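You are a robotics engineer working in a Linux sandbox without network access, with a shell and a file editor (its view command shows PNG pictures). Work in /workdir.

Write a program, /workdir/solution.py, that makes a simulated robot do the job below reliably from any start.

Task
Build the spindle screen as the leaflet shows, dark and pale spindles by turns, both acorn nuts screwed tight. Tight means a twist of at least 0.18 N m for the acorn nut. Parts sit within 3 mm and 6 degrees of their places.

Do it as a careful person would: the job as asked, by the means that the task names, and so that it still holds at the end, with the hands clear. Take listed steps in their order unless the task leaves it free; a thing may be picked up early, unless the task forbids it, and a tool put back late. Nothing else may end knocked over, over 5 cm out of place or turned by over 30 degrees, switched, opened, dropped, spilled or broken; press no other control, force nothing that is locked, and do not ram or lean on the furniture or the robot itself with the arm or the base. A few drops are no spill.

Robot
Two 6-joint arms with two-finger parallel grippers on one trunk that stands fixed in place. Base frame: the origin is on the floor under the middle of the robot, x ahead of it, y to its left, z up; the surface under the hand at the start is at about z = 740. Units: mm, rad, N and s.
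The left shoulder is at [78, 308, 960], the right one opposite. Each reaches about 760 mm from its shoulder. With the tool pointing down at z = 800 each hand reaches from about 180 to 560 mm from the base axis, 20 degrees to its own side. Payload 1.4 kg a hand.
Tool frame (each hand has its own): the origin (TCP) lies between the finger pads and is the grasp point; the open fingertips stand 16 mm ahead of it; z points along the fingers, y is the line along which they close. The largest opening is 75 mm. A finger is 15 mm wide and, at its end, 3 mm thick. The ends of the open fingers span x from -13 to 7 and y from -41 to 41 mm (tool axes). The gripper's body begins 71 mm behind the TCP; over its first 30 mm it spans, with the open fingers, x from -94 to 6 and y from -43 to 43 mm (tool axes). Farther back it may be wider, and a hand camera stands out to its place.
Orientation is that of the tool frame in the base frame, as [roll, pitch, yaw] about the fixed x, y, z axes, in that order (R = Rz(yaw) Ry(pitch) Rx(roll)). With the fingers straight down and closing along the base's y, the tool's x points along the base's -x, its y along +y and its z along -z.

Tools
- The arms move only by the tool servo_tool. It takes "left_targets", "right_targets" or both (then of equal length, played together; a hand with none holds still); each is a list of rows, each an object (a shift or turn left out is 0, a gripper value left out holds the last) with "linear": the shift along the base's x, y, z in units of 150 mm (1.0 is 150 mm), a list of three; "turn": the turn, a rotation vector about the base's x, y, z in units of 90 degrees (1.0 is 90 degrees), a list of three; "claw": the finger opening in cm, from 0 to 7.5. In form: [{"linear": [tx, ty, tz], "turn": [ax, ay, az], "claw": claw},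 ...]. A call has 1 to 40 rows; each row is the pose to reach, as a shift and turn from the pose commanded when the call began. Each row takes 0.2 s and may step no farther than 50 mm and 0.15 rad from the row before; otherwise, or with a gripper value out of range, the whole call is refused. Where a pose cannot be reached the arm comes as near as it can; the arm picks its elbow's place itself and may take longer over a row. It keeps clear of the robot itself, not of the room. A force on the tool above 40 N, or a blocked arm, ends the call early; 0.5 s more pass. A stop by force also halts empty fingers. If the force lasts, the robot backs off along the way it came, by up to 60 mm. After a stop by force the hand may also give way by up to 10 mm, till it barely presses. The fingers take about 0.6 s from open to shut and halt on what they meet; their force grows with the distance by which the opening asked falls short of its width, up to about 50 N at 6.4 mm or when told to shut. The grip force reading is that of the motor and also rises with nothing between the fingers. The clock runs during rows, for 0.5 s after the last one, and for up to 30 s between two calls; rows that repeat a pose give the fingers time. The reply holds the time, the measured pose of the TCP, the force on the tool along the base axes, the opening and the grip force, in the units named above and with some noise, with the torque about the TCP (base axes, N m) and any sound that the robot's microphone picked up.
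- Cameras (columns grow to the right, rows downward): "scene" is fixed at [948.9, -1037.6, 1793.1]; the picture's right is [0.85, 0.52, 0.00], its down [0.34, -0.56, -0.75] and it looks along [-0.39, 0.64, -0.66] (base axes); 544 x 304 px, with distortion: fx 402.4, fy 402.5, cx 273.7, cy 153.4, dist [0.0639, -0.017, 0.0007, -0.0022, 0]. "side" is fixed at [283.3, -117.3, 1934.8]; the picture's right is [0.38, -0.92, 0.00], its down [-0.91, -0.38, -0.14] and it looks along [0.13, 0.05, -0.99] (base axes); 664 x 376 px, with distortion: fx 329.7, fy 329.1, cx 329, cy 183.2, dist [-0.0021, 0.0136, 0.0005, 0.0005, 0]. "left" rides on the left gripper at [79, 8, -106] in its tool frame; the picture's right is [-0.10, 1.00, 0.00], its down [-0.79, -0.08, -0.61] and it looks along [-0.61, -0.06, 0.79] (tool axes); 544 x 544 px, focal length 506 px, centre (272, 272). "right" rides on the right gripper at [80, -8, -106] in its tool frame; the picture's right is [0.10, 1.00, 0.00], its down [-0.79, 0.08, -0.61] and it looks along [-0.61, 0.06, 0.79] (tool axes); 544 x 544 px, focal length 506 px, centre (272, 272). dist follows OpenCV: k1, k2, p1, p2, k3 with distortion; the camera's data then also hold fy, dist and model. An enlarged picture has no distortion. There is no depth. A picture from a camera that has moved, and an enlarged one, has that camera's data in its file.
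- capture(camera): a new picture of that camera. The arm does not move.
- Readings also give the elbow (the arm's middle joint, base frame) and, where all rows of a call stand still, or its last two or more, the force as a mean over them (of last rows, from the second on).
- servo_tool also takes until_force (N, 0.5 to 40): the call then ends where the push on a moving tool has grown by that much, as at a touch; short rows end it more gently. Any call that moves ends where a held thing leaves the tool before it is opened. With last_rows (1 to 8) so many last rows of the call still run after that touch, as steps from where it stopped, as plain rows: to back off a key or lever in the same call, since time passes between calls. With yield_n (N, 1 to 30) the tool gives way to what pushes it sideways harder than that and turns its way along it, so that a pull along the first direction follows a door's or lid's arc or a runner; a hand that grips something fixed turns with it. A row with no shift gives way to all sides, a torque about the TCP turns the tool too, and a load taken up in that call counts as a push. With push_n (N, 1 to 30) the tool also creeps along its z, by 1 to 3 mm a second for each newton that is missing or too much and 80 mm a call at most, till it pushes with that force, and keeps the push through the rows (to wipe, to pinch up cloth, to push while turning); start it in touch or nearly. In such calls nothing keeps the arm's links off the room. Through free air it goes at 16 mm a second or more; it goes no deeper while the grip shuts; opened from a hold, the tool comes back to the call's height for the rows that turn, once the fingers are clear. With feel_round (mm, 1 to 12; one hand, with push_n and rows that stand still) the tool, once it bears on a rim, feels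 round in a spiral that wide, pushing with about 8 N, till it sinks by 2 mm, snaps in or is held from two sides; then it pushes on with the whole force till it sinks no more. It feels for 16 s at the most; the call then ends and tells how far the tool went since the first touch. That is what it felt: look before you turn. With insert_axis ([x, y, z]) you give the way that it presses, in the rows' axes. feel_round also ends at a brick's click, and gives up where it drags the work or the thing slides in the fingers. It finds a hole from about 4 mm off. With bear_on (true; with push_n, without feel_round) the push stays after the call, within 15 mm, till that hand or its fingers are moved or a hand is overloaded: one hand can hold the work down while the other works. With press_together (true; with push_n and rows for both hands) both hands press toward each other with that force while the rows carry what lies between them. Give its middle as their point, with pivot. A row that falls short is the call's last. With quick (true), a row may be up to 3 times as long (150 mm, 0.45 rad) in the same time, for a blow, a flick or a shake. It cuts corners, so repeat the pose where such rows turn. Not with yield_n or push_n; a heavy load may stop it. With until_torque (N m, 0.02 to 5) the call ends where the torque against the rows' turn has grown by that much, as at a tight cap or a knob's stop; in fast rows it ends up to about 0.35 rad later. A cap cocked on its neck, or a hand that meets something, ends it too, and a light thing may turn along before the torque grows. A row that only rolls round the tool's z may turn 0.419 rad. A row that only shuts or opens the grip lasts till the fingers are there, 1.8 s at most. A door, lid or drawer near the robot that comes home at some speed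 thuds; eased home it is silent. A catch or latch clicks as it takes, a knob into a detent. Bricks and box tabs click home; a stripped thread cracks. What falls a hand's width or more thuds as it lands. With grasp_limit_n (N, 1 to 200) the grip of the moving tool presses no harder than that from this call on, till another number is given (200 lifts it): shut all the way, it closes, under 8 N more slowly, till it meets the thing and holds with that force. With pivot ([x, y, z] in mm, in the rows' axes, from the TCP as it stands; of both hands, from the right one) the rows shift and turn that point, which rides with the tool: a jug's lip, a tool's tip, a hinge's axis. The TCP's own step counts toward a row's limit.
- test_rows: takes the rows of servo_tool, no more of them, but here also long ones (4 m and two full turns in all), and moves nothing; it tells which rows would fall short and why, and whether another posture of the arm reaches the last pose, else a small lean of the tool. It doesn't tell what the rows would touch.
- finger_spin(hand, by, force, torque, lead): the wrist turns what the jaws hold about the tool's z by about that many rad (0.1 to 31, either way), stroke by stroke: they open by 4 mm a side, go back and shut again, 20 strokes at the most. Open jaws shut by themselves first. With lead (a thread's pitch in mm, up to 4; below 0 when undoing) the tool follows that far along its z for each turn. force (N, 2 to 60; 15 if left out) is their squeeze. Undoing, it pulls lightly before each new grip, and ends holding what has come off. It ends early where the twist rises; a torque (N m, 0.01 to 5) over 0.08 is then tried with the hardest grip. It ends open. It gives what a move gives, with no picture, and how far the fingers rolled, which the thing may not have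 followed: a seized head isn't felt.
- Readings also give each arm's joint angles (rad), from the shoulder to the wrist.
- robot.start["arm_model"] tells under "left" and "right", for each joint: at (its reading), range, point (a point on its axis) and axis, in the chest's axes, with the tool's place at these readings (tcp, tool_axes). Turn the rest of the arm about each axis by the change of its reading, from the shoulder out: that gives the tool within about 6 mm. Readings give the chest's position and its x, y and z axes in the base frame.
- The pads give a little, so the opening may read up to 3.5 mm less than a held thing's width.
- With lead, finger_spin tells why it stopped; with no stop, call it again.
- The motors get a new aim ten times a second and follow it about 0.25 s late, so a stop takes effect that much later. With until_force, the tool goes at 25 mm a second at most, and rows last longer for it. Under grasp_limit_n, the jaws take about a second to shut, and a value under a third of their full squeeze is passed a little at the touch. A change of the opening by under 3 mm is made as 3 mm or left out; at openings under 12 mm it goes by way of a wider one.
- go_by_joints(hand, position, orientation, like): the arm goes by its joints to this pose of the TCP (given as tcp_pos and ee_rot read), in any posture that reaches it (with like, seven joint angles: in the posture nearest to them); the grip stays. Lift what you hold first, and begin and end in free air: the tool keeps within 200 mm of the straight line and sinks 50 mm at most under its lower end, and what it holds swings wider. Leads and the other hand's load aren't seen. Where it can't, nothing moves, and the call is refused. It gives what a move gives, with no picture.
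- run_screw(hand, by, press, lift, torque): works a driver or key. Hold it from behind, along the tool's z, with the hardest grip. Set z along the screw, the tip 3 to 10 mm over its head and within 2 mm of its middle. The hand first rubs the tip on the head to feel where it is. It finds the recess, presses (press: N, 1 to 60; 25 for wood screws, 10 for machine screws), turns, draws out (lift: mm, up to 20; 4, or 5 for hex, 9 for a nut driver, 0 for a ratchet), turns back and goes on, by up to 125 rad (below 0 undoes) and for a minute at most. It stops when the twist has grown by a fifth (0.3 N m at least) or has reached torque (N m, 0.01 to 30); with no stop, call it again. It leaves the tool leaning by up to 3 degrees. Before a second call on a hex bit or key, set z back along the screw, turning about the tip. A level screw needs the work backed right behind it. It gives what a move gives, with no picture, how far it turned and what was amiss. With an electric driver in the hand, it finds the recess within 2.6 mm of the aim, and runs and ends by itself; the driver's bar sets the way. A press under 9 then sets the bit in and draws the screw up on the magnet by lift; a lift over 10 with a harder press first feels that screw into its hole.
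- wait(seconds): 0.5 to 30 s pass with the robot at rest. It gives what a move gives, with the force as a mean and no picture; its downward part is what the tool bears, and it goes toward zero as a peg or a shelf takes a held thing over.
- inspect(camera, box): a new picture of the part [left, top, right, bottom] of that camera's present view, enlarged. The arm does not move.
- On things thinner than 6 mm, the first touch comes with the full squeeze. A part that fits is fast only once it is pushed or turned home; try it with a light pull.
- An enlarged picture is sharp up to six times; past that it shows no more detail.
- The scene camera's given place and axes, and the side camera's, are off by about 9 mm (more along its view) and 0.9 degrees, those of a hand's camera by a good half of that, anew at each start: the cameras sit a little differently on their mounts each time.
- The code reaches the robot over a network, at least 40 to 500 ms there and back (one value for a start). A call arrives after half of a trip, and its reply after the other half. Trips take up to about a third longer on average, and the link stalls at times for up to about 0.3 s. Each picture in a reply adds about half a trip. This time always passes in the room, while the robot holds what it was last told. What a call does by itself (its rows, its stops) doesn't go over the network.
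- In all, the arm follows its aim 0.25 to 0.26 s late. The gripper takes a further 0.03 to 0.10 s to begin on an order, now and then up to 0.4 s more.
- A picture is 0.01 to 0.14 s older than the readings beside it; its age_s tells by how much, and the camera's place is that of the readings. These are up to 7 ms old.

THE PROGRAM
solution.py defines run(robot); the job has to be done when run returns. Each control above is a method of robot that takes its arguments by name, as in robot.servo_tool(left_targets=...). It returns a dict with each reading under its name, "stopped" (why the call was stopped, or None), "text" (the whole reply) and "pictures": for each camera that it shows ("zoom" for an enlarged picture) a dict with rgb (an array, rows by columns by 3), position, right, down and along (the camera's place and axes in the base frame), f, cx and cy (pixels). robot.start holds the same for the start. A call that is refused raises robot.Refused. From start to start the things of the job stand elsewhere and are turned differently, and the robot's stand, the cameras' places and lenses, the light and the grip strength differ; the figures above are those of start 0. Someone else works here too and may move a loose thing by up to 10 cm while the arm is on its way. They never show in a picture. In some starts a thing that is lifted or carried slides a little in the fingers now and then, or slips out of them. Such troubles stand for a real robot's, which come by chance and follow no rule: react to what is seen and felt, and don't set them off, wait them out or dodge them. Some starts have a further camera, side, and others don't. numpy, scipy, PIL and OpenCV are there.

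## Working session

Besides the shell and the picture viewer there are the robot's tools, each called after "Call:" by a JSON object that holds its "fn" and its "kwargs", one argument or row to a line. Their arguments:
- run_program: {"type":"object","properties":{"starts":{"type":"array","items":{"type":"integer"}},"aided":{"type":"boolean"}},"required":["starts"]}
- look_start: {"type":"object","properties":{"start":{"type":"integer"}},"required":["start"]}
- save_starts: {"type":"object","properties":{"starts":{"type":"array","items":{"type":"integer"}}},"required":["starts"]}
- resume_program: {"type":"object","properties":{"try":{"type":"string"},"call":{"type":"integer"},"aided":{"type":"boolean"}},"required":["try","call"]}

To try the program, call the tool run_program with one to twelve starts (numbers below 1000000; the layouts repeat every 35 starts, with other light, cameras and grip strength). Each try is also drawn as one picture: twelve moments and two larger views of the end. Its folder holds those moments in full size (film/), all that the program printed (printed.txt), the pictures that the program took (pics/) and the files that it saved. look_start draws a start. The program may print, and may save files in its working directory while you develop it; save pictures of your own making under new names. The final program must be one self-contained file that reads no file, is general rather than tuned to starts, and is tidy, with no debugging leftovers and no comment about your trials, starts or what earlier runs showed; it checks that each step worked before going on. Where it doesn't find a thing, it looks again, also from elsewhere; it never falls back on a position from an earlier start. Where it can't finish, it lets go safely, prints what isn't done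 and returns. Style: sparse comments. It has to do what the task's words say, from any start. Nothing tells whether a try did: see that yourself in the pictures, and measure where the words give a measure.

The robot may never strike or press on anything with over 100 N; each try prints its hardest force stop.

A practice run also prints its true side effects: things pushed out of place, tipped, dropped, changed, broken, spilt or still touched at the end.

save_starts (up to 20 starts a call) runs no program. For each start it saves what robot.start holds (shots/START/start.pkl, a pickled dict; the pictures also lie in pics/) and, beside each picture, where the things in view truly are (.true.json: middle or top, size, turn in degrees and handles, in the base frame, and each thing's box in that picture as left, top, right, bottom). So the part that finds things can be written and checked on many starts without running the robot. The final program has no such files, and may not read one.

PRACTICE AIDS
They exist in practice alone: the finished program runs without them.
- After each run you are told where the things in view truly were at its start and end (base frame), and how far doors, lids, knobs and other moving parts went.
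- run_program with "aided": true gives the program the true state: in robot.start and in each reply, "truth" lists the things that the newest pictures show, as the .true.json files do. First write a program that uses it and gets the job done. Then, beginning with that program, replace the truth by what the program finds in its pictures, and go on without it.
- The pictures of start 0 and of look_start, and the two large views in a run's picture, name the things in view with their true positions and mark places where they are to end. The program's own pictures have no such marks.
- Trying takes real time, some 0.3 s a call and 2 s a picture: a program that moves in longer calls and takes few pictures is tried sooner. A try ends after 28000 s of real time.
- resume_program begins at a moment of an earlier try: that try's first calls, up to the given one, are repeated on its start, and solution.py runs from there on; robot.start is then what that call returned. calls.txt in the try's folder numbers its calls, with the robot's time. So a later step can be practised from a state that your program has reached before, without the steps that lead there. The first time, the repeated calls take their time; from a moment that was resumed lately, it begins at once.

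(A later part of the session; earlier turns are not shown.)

```bash
cd /workdir; ls; wc -l dev/src/*.py; df -h . | tail -1; cat dev/build.sh; cat dev/full.py
```

```text
dev
pics
runs
shots
solution.py
start0
tools_mont.py
   419 dev/src/1_base.py
   173 dev/src/2_arm.py
   312 dev/src/3_vision.py
   154 dev/src/4_world.py
   278 dev/src/5_motion.py
   799 dev/src/6_job.py
  2135 total
/dev/vda        252G   33G   49G  41% /
#!/bin/sh
cat /workdir/dev/src/*.py > /workdir/dev/main.py
import sys; sys.path.insert(0,'/workdir/dev')
from wrap import *
import main as M
def run(robot,resume=None,skip=0):
    w=begin(robot,resume=resume)
    def job():
        for k,(name,step) in enumerate(w.steps()):
            if k<skip: continue
            note('=====',k,name)
            try: w.persist(step)
            except Trouble as e: note('GAVE UP',name,e); print('GAVE UP',name,e); w.give_up(); return
            checkpoint(w,'%02d'%(k+1))
        print('DONE')
    guarded(job)
```

```bash
cd /workdir; cat dev/src/1_base.py dev/src/2_arm.py
```

```text
"""Builds the spindle screen.

One Kalman filter holds the poses of the parts and the errors of arms and cameras. Pictures
correct it by fitting the parts' outlines; every move is planned and checked against it.
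"""
import itertools
from contextlib import suppress
from functools import partial

import cv2
import numpy as np
from numpy.linalg import inv, norm
from scipy.spatial import ConvexHull, cKDTree
from scipy.spatial.transform import Rotation

TABLE = 740.0
UP = np.array([0.0, 0.0, 1.0])
DEG = np.pi / 180

# Sizes of the kit, in mm. Each part's frame lies under its middle, with x along its length.
HOLES = 42.0 * np.arange(-3, 4)
ROD_X, ROD_TOP = 168.0, 207.0
PLINTH_TOP, RAIL_HEIGHT = 34.0, 22.0
LOWER_LEVEL, UPPER_LEVEL = 92.0, 172.0
THREAD_START, PITCH, NUT_HOME = 201.0, 1.25, UPPER_LEVEL + RAIL_HEIGHT
NUT_OPENING, TIGHT = 45.0, 0.18
PIN, SPINDLE_LENGTH = 10.0, 78.0
SLOTS = [(x, -27.5) for x in (-75, -25, 25, 75)] + [(x, 27.5) for x in (-50, 0, 50)]
SPINDLE_END = [(2.4, 0), (4, 3), (4, 10), (7.5, 10), (7.5, 14), (5, 17.5)]
SPINDLE_HALF = {
    "dark": SPINDLE_END + [(5.6, 23), (7.5, 27), (5.1, 29.6), (9.1, 34), (9.8, 39)],
    "pale": SPINDLE_END + [(8, 21), (9, 26), (7.7, 30.8), (4.8, 35), (8, 37), (8, 39)],
}
ROD_PROFILE = [(5, PLINTH_TOP), (5, 191), (4, 193), (4, 205.5), (3, ROD_TOP)]
NUT_PROFILE = [(10.5, 0), (12.4, 2), (13.1, 5), (13.5, 14), (10.6, 24.5), (5, 30), (0.3, 35.6)]


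class Trouble(Exception):
    """A step that could not be done, and the part that should be looked at again."""

    def __init__(self, message, suspect=None):
        super().__init__(message)
        self.suspect = suspect


# ---------------------------------------------------------------- geometry

def unit(v):
    return v / (norm(v, axis=-1, keepdims=True) + 1e-12)


def rot(vector):
    return cv2.Rodrigues(np.array(vector, float))[0]


def rotvec(R):
    return Rotation.from_matrix(R).as_rotvec()


def pose(p=(0, 0, 0), R=np.eye(3)):
    T = np.eye(4)
    T[:3, :3], T[:3, 3] = R, p
    return T


def flat(x, y, yaw, z=TABLE):
    return pose((x, y, z), rot(yaw * UP))


def raised(T, height):
    return pose(height * UP) @ T


def apply(T, X):
    return np.asarray(X, float) @ T[..., :3, :3].swapaxes(-1, -2) + (T[:3, 3] if T.ndim == 2 else T[:, None, :3, 3])


def difference(A, B):
    """The shift and the turn that take pose A to pose B."""
    return np.r_[B[:3, 3] - A[:3, 3], rotvec(B[:3, :3] @ A[:3, :3].T)]


def shifted(T, change):
    return pose(T[:3, 3] + change[:3], rot(change[3:]) @ T[:3, :3])


def way(A, B):
    change = difference(A, B)
    return max(norm(change[:3]), 200 * norm(change[3:]))


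def between(A, B, count):
    change = difference(A, B)
    return [shifted(A, change * (k + 1) / count) for k in range(count)]


def line(A, B, step=20.0):
    return between(A, B, int(way(A, B) / step) + 1)


def backed(T, distance):
    return T @ pose((0, 0, -distance))


def wrap(angle, period=2 * np.pi):
    return (angle + period / 2) % period - period / 2


def yaw_of(T):
    return np.arctan2(T[1, 0], T[0, 0])


def tilt_of(T):
    return np.arccos(np.clip(T[2, 2], -1, 1))


def tool_pose(p, heading, lean):
    """Fingers down and the camera looking along heading; lean swings the fingers that way."""
    return pose(p, rot(heading * UP) @ rot((0, -lean, 0)) @ np.diag([-1.0, 1.0, -1.0]))


def corners(lo, hi):
    return np.array(list(itertools.product(*zip(lo, hi))), float)


# A shape gives its outline from an eye as points, directions and outward normals, tells which
# points it hides, how far points are from it, and stands in for itself as a cloud of balls.

class Hull:
    def __init__(self, points, lines=()):
        self.points, self.lines = np.array(points, float), lines
        planes = ConvexHull(self.points).equations
        self.planes = planes[np.unique(planes.round(4), axis=0, return_index=True)[1]]

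    def outline(self, eye, step):
        found = []
        for a, b, first, last, count in self.lines:
            a, b = self.points[a], self.points[b]
            X = a + np.linspace(first, last, count)[:, None] * (b - a)
            D = np.tile(unit(b - a), (count, 1))
            N = unit(np.cross(D, X - eye))
            found.append((X, D, N * np.sign(N @ (a - self.points.mean(0)))[:, None]))
        return found

    def heights(self, X):
        return X @ self.planes[:, :3].T + self.planes[:, 3]

    def distance(self, X):
        return self.heights(X).max(-1)

    def hides(self, X, eye, skin=0.05):
        a, b = self.heights(X) + skin, self.heights(eye) + skin
        t = a / np.where(np.abs(a - b) < 1e-9, 1e-9, a - b)
        enter, leave = np.where(a > 0, t, 0).max(1), np.where(b > 0, t, 1).min(1)
        return (enter < leave) & ~((a > 0) & (b > 0)).any(1)


class Box(Hull):
    def __init__(self, lo, hi, bevel=0.0):
        super().__init__(corners(lo, hi))
        self.lo, self.hi, self.bevel = np.array(lo, float), np.array(hi, float), bevel

    def outline(self, eye, step):
        lo, hi, found = self.lo + self.bevel, self.hi - self.bevel, []
        for a, sb, sc in itertools.product(range(3), (-1, 1), (-1, 1)):
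            b, c = (a + 1) % 3, (a + 2) % 3
            p = np.zeros(3)
            p[b], p[c] = (hi if sb > 0 else lo)[b], (hi if sc > 0 else lo)[c]
            faces = int(sb * (eye[b] - p[b]) > 0) + int(sc * (eye[c] - p[c]) > 0)
            if faces == 1 or (faces == 2 and not self.bevel):
                t = np.arange(lo[a] + step / 2, hi[a], step)
                D = np.tile(np.eye(3)[a], (len(t), 1))
                X = p + t[:, None] * D
                N = unit(np.cross(D, X - eye))
                N *= np.sign(N[:, b] * sb + N[:, c] * sc + 1e-9)[:, None]
                found.append((X + self.bevel * N, D, N))
        return found

    def hides(self, X, eye):
        return super().hides(X, eye, 0.3 * self.bevel + 0.05)

    def balls(self):
        x, y = (np.linspace(a, b, int((b - a) / 14) + 2) for a, b in zip(self.lo[:2], self.hi[:2]))
        return np.array([(a, b, self.hi[2], 0) for a in x for b in y])


class Rim:
    def __init__(self, at, radius):
        self.at, self.radius = np.array(at, float), radius

    def outline(self, eye, step):
        if eye[2] - self.at[2] < 0.2 * norm(eye - self.at) or step > 2.5 * self.radius:
            return []
        a = np.arange(16) * np.pi / 8
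        N = np.c_[np.cos(a), np.sin(a), 0 * a]
        return [(self.at + self.radius * N, np.cross(UP, N), N)]


class Lathe:
    def __init__(self, profile, at=(0, 0, 0)):
        self.r, self.z = np.array(profile, float).T
        self.at = np.array(at, float)
        self.levels = np.unique(np.r_[np.arange(self.z[0], self.z[-1]), self.z])
        self.radii = np.maximum(*(np.interp(self.levels + d, self.z, self.r) for d in (-1e-3, 1e-3)))
        self.points = self.at + np.array([(r * np.cos(a), r * np.sin(a), z)
                                          for r, z in profile for a in np.arange(8) * np.pi / 4])

    def outline(self, eye, step):
        e = eye - self.at
        r, z = np.r_[0, self.r, 0], np.r_[self.z[0], self.z, self.z[-1]]
        dr, dz = np.diff(r), np.diff(z)
        length = np.hypot(dr, dz) + 1e-9
        nr, nz = dz / length, -dr / length
        # Each cone face is in view within this angle of the eye's bearing.
        cosine = (nr * r[:-1] - nz * (e[2] - z[:-1])) / (np.maximum(nr, 1e-6) * (np.hypot(*e[:2]) + 1e-9))
        span = np.arccos(np.clip(cosine, -1, 1))
        rows = []
        for k in range(len(dr)):
            if abs(cosine[k]) < 1 and length[k] > 0.8:
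                n = int(np.ceil(length[k] / (step if length[k] > 30 else 0.5 * step)))
                rows += [(r[k] + t * dr[k], z[k] + t * dz[k], span[k], nr[k], nz[k], 0)
                         for t in (np.arange(n) + 0.5) / n]
            if k and dr[k - 1] * dz[k] > dz[k - 1] * dr[k]:
                n = int(abs(span[k] - span[k - 1]) * r[k] / (0.5 * step) + 0.5)
                rows += [(r[k], z[k], span[k - 1] + t * (span[k] - span[k - 1]), nr[k] + nr[k - 1], nz[k] + nz[k - 1], 1)
                         for t in (np.arange(n) + 0.5) / max(n, 1)]
        if not rows:
            return []
        r, z, span, nr, nz, ring = np.tile(rows, (2, 1)).T
        bearing = np.arctan2(e[1], e[0]) + span * np.repeat([1, -1], len(rows))
        c, s = np.cos(bearing), np.sin(bearing)
        X = np.c_[r * c, r * s, z] + self.at
        D = np.where(ring[:, None] > 0, np.c_[-s, c, 0 * c], np.c_[-nz * c, -nz * s, nr])
        N = unit(np.cross(D, X - eye))
        N *= np.sign((N * np.c_[nr * c, nr * s, nz]).sum(1))[:, None]
        beside = X + 0.5 * N
        free = ~self.hides(beside + 100 * unit(beside - eye), eye)
        return [(X[free], D[free], N[free])]

    def distance(self, X):
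        X = X - self.at
        beyond = np.maximum(self.z[0] - X[..., 2], X[..., 2] - self.z[-1])
        return np.maximum(np.hypot(X[..., 0], X[..., 1]) - np.interp(X[..., 2], self.levels, self.radii), beyond)

    def hides(self, X, eye):
        P, d = X - self.at, eye - X
        t = np.clip(-(P[:, :2] * d[:, :2]).sum(1) / ((d[:, :2] ** 2).sum(1) + 1e-9), 0, 1)
        nearest = P + t[:, None] * d
        gap = np.hypot(nearest[:, 0], nearest[:, 1])
        hidden = gap < np.interp(nearest[:, 2], self.levels, self.radii, 0, 0)
        k = np.flatnonzero((gap < self.r.max()) & ~hidden)
        P, d = P[k], d[k]
        t = (self.levels - P[:, 2:]) / np.where(np.abs(d[:, 2:]) < 1e-6, 1e-6, d[:, 2:])
        inside = np.hypot(P[:, :1] + t * d[:, :1], P[:, 1:2] + t * d[:, 1:2]) < self.radii
        hidden[k] = (inside & (t > 0) & (t < 1)).any(1)
        return hidden

    def balls(self):
        z = np.arange(self.z[-1] - 3, self.z[0], -6.0)
        return np.c_[self.at + np.outer(z, UP), np.interp(z, self.levels, self.radii)]


# ---------------------------------------------------------------- what is known, and how well

class Belief:
    """Joint Gaussian over small errors of all frames."""

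    def __init__(self):
        self.frames, self.P = [], np.zeros((0, 0))

    def add(self, frame, count):
        self.frames.append(frame)
        self.P = np.pad(self.P, (0, count))
        return np.arange(len(self.P) - count, len(self.P))

    def nudge(self, delta):
        for frame in self.frames:
            if delta[frame.slots].any():
                frame.nudge(delta[frame.slots])

    def posterior(self, information):
        P = np.linalg.solve(np.eye(len(self.P)) + self.P @ information, self.P)
        return (P + P.T) / 2

    def save(self):
        return self.P.copy(), [dict(vars(frame)) for frame in self.frames]

    def restore(self, saved):
        self.P = saved[0].copy()
        for frame, values in zip(self.frames, saved[1]):
            vars(frame).update(values)


def spread(across, up, tilt, turn):
    """Standard deviations of a pose, from mm and degrees."""
    return np.array([across, across, up, tilt * DEG, tilt * DEG, turn * DEG])


class Frame:
    def __init__(self, belief, parent, T, sd):
        self.belief, self.slots = belief, belief.add(self, len(sd))
        self.place(parent, T, sd)

    def place(self, parent, T, sd):
        self.parent, self.T = parent, T
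        self.belief.P[self.slots], self.belief.P[:, self.slots] = 0, 0
        self.loosen(sd)

    def attach(self, parent):
        """Hands the frame to a new parent as it stands, with what is known of it."""
        A = self.twists() - (0 if parent is None else parent.twists())
        self.parent, self.T = parent, self.world() if parent is None else inv(parent.world()) @ self.world()
        J = np.eye(len(self.belief.P))
        J[self.slots] = np.linalg.solve(self.own_twists(), A)
        self.belief.P = J @ self.belief.P @ J.T

    def loosen(self, sd):
        self.belief.P[self.slots, self.slots] += np.square(sd)

    def nudge(self, delta):
        self.T = self.T @ pose(delta[:3], rot(delta[3:]))

    def world(self):
        return self.T if self.parent is None else self.parent.world() @ self.T

    def own_twists(self):
        W = self.world()
        axes = W[:3, :3].T
        return np.block([[axes, 0 * axes], [np.cross(W[:3, 3], axes), axes]]).T

    def twists(self):
        """How each error moves this frame: a point X goes by v + w x X, with (v, w) a column."""
        A = np.zeros((6, len(self.belief.P))) if self.parent is None else self.parent.twists()
        A[:, self.slots] = self.own_twists()
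        return A

    def doubt(self, other, point):
        """Largest standard deviation of one of this frame's points, relative to another frame."""
        A = self.twists() - other.twists()
        A = A[:3] + np.cross(A[3:].T, apply(self.world(), point)).T
        return np.sqrt(np.linalg.eigvalsh(A @ self.belief.P @ A.T)[-1])


class Body(Frame):
    def __init__(self, belief, name, solids, rims=(), patches=()):
        super().__init__(belief, None, pose(), np.zeros(6))
        self.name, self.solids, self.rims, self.patches = name, solids, list(rims), patches
        self.known = False
        self.points = np.vstack([solid.points for solid in solids])
        self.balls = np.vstack([solid.balls() for solid in solids if not type(solid) is Hull] or [np.zeros((0, 4))])

    def put(self, parent, T, sd):
        self.place(parent, T, sd)
        self.known = True

    def present(self):
        return self.known and (not isinstance(self.parent, Body) or self.parent.present())

    def root(self):
        return self.parent.root() if isinstance(self.parent, Body) else self

    def at(self, *point):
        return apply(self.world(), point or (0, 0, 0))

    def cloud(self, T=None):
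        return np.c_[apply(self.world() if T is None else T, self.balls[:, :3]), self.balls[:, 3]]


class Trunk:
    """The robot's platform, shoulders and mast."""

    def __init__(self, front):
        self.platform = Box((-300, -432, 795), (front, 432, 859))
        posts = [(60, -300, 1010, 42), (60, 300, 1010, 42), (-45, 0, 1500, 52)]
        self.solids = [self.platform] + [Lathe([(r, 859), (r, top)], (x, y, 0)) for x, y, top, r in posts]
        rim = [(front, y) for y in range(-432, 433, 9)] + [(x, y) for x in range(0, front, 9) for y in (-432, 432)]
        self.cloud = np.array([(x, y, z, 0) for x, y in rim for z in (795, 859)] +
                              [(x, y, z, r) for x, y, top, r in posts for z in range(870, top - 10, 20)], float)


# With a margin for what the cameras don't know of its place, and as the robot's own guard has it.
TRUNK, GUARD = Trunk(170), Trunk(162)


def make_plinth(belief):
    solids = [Box((-200, -50, 0), (200, 50, 20), 4), Box((-190, -26, 20), (190, 26, PLINTH_TOP))]
    rods = [Lathe(ROD_PROFILE, (x, 0, 0)) for x in (-ROD_X, ROD_X)]
    return Body(belief, "plinth", solids + rods, [Rim((x, 0, PLINTH_TOP), 4.2) for x in HOLES],
                [("red", np.vstack([solid.points for solid in solids]))])


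def make_rail(belief, inlaid):
    rims = [Rim((x, 0, RAIL_HEIGHT), 5.9 if inlaid else 5.7) for x in (-ROD_X, ROD_X)]
    if inlaid:
        bar, slab = Box((-185, -13, 0), (185, 13, 13)), Box((-190, -17, 13), (190, 17, RAIL_HEIGHT))
        inlay = corners((-145, -10, RAIL_HEIGHT), (145, 10, RAIL_HEIGHT))
        return Body(belief, "inlaid rail", [slab, bar], rims,
                    [("red", np.vstack([bar.points, slab.points])), ("bright", inlay)])
    bar = Box((-185, -13, 0), (185, 13, RAIL_HEIGHT))
    rims += [Rim((x, 0, RAIL_HEIGHT), 4.5) for x in HOLES]
    return Body(belief, "pierced rail", [bar], rims, [("red", bar.points)])


def make_rack(belief, shade):
    block = Box((-98, -50, 0), (98, 50, 20))
    return Body(belief, shade + " rack", [block], [], [("yellow", block.points)])


def make_spindle(belief, shade):
    half = SPINDLE_HALF[shade]
    profile = half + [(r, SPINDLE_LENGTH - z) for r, z in half[-2::-1]]
    return Body(belief, shade + " spindle", [Lathe(profile)])


def make_nut(belief):
    acorn = Lathe(NUT_PROFILE)
    return Body(belief, "nut", [acorn], [], [("yellow", acorn.points)])


# ---------------------------------------------------------------- arms

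# From each joint to the next, the joints' axes and their ranges.
LINKS = np.array([(0, 0, 0), (20, 0, 0), (0, 0, 264), (-60, 0, 245), (0, 0, 74), (0, 0, 0), (44, 0, 166.4)])
AXES = np.eye(3)[[2, 1, 1, 1, 0, 2]]
LOWEST = np.array([-2.5, -1.53, 0.03, -1.536, -1.53, -2.06])
HIGHEST = np.array([2.5, 2.05, 3.04, 1.536, 1.53, 2.06])

# One finger, with y counted from its pad, and the edges of it that the hand's camera sees.
FINGER = np.array([(6.19, 0, 16), (6.65, 2.74, 16.94), (6.64, 7.65, -11.1), (6.6, 24.59, -51.69),
                   (-17.03, 0, 2.18), (-4.4, 0, 16), (-57.28, 2.75, -42.03), (6.19, 0, -58), (-70, 0, -58),
                   (-70, 25, -58), (6.6, 25, -58), (-4.4, 2.74, 16.5)])
FINGER_EDGES = [(1, 2, 0.15, 0.85, 8), (2, 3, 0.1, 0.7, 12), (0, 1, 0.3, 0.7, 2), (5, 4, 0.3, 0.8, 3), (4, 6, 0.1, 0.9, 12)]
PALM = Box((-94, -46, -101), (7, 46, -57))
HAND_BALLS = np.array([(-44, 0, z, 33) for z in (-115, -140, -166)] + [(x, 0, -116, 12) for x in range(0, 71, 14)])


class Joints(Frame):
    """The arm's chain; its errors are offsets of the joints and their give under gravity."""

    def __init__(self, belief, base):
        super().__init__(belief, base, pose(), DEG * np.array([0.3, 0.5, 0.7, 3, 0.7, 1.5, 0.04, 0.08, 0.2, 0.25]))
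        self.errors = DEG * np.array([0, 0, 0, 0, 0, 0, 0.04, 0.1, 0.4, 0.5])
        self.q, self.load = np.zeros(6), 0.0

    @staticmethod
    def chain(q):
        """The six joints' frames and the tool's, along the first axis."""
        turns = Rotation.from_rotvec((q[..., None] * AXES).reshape(-1, 3)).as_matrix()
        frames = np.tile(np.eye(4), q.shape[:-1] + (7, 1, 1))
        frames[..., :3, 3], frames[..., :6, :3, :3] = LINKS, turns.reshape(q.shape + (3, 3))
        return np.array(list(itertools.accumulate(np.moveaxis(frames, -3, 0), np.matmul)))

    @staticmethod
    def solve(T):
        """Joint angles for tool poses, how many mm of stretch are to spare, and balls round the links."""
        R = T[..., :3, :3]
        wrist = T[..., :3, 3] - R @ LINKS[6]
        swing = np.arctan2(wrist[..., 1], wrist[..., 0])
        c, s = np.cos(swing)[..., None], np.sin(swing)[..., None]
        radial, across = c * R[..., 0, :] + s * R[..., 1, :], c * R[..., 1, :] - s * R[..., 0, :]
        pitch = np.arctan2(radial[..., 2], R[..., 2, 2]) % (2 * np.pi)
        r = np.hypot(wrist[..., 0], wrist[..., 1]) - LINKS[1, 0] - LINKS[4, 2] * np.sin(pitch)
        z = wrist[..., 2] - LINKS[4, 2] * np.cos(pitch)
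        upper, fore = LINKS[2, 2], norm(LINKS[3])
        bend = np.arccos(np.clip((r * r + z * z - upper ** 2 - fore ** 2) / (2 * upper * fore), -1, 1))
        shoulder = np.arctan2(r, z) - np.arctan2(fore * np.sin(bend), upper + fore * np.cos(bend))
        elbow = bend - np.arctan2(LINKS[3, 0], LINKS[3, 2])
        q = np.stack([swing, shoulder, elbow, pitch - shoulder - elbow, -np.arcsin(np.clip(across[..., 2], -1, 1)),
                      np.arctan2(across[..., 0], across[..., 1])], -1)
        top = upper * np.stack([np.sin(shoulder), np.cos(shoulder)])
        end = np.stack([r, z])
        motor = end + LINKS[4, 2] * np.stack([np.sin(pitch), np.cos(pitch)]) - 62 * np.stack([np.cos(pitch), -np.sin(pitch)])
        spots = [t * top for t in (0.2, 0.4, 0.6, 0.8)] + [top + t * (end - top) for t in np.linspace(0, 1, 7)] + [motor]
        out, up = np.moveaxis(np.array(spots), 0, -1)
        out = out + LINKS[1, 0]
        return q, upper + fore - np.hypot(r, z), np.stack([out * c, out * s, up, np.full_like(up, 40)], -1)

    def error_map(self, q):
        F = self.chain(q)
        p = F[:, :3, 3]
        weights = [(1, (p[1] + p[2]) / 2, 12), (2, (p[2] + p[3]) / 2, 12), (3, p[4], 4),
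                   (5, apply(F[6], (-45, 0, -100)), 10), (5, p[6], self.load)]
        M = np.eye(6, 10)
        for j in range(1, 5):
            moment = sum(np.cross(at - p[j], -newtons * UP) for link, at, newtons in weights if link >= j)
            M[j, 5 + j] = moment @ F[j, :3, :3] @ AXES[j] / 1000
        return M

    def nudge(self, delta):
        self.errors = self.errors + delta
        self.T = self.chain(self.q + self.map @ self.errors)[6]

    def follow(self, q):
        self.q, self.map = q, self.error_map(q)
        self.nudge(0)

    def own_twists(self):
        F = self.parent.world() @ self.chain(self.q + self.map @ self.errors)[:6]
        axes = np.einsum("jab,jb->ja", F[:, :3, :3], AXES)
        return np.c_[np.cross(F[:, :3, 3], axes), axes].T @ self.map


class Arm(Frame):
    """The true tool frame. Its own error is what the chain's model misses; that fades as it moves."""

    WANDER = spread(0.5, 0.5, 0.12, 0.15)

    def __init__(self, belief, name, start):
        self.name, self.side = name, 1 if name == "left" else -1
        points = np.array(start["arm_model"][name]["point"]) + start["chest position"]
        self.foot = pose((points[0, 0], points[0, 1], points[1, 2]))
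        self.base = Frame(belief, None, self.foot, [15, 4, 6, 0.2 * DEG, 0.8 * DEG, 0.2 * DEG])
        self.joints = Joints(belief, self.base)
        super().__init__(belief, self.joints, pose(), self.WANDER)
        self.reading, self.opening, self.held, self.calibrated = None, None, None, False
        self.update(start)
        self.command, self.lag, self.free_twists = self.reading, np.zeros(6), [0.1]
        self.mount = inv(self.reading) @ camera_pose(start["pictures"][name])
        self.camera = Frame(belief, self, self.mount, spread(4, 4, 0.5, 0.5))
        self.balls = np.vstack([HAND_BALLS, np.r_[apply(self.mount, (0, 0, -14)), 18]])

    def update(self, reply):
        opening = reply[self.name + "_opening"]
        if opening != self.opening:
            self.opening, self.fingers = opening, fingers_at(opening)
        self.force, self.twist = np.array(reply[self.name + "_wrist_force"]), reply[self.name + "_moment"][2]
        self.squeeze = reply[self.name + "_gripper_force"]
        R = Rotation.from_euler("xyz", reply[self.name + "_ee_rot"]).as_matrix()
        self.read(pose(reply[self.name + "_tcp_pos"], R))

    def read(self, T):
        if self.reading is not None:
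            keep = np.exp(-way(self.reading, T) / 25)
            self.T = pose(keep * self.T[:3, 3], rot(keep * rotvec(self.T[:3, :3])))
            self.belief.P[self.slots] *= keep
            self.belief.P[:, self.slots] *= keep
            self.loosen(self.WANDER * np.sqrt(1 - keep ** 2))
        self.reading = T
        self.joints.follow(Joints.solve(inv(self.foot) @ T)[0])

    def reading_for(self, T):
        """What the readings say when the tool is truly at T."""
        q = self.posture(T @ inv(self.T))
        errors = self.joints.error_map(q.reshape(-1, 6).mean(0)) @ self.joints.errors
        return self.foot @ Joints.chain(q - errors)[6]

    def reach(self, T):
        """About how many mm the poses lie inside the arm's reach, and the links' balls there."""
        q, spare, balls = Joints.solve(inv(self.base.T) @ T)
        q = q - self.joints.map @ self.joints.errors
        balls[..., :3] = apply(self.base.T, balls[..., :3])
        return np.minimum(spare - 4, 200 * np.minimum(q - LOWEST, HIGHEST - q).min(-1)), balls

    def posture(self, T):
        return Joints.solve(inv(self.base.T) @ T)[0]

    def sweep(self, a, b):
        """Tool poses along a straight way through joint space."""
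        probes = self.base.T @ Joints.chain(np.linspace(a, b, 5))[6]
        count = int(max(map(way, probes, probes[1:])) / 5) + 2
        return list(self.base.T @ Joints.chain(np.linspace(a, b, count)[1:])[6])

    def bearing(self, p):
        return np.arctan2(p[1] - self.foot[1, 3], p[0] - self.foot[0, 3])

    def hand_balls(self, poses):
        return np.dstack([apply(poses, self.balls[:, :3]), np.tile(self.balls[:, 3], (len(poses), 1))])

    def link_balls(self, T, margin=0.0):
        return np.vstack([self.reach(T)[1] + (0, 0, 0, margin), self.hand_balls(T[None])[0]])

    def cloud(self):
        ends = np.vstack([PALM.points] + [finger.points for finger in self.fingers])
        return np.vstack([self.link_balls(self.world(), 28), np.c_[apply(self.world(), ends), np.full(len(ends), 20)]])


def fingers_at(opening):
    """Each finger as two convex pieces, tip and root."""
    pieces = []
    for side in (1, -1):
        points = (FINGER + (0, opening / 2, 0)) * (1, side, 1)
        knee = np.array([(-29, side * opening / 2, -11.1), (-29, side * (opening / 2 + 7.65), -11.1),
                         (6.19, side * opening / 2, -11.1), points[2]])
        pieces += [Hull(np.vstack([points[[0, 1, 4, 5, 11]], knee])), Hull(np.vstack([points[[3, 6, 7, 8, 9, 10]], knee]))]
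    return pieces


def camera_pose(picture):
    u, _, v = np.linalg.svd(np.array([picture["right"], picture["down"], picture["along"]], float).T)
    return pose(picture["position"], u @ v)
```

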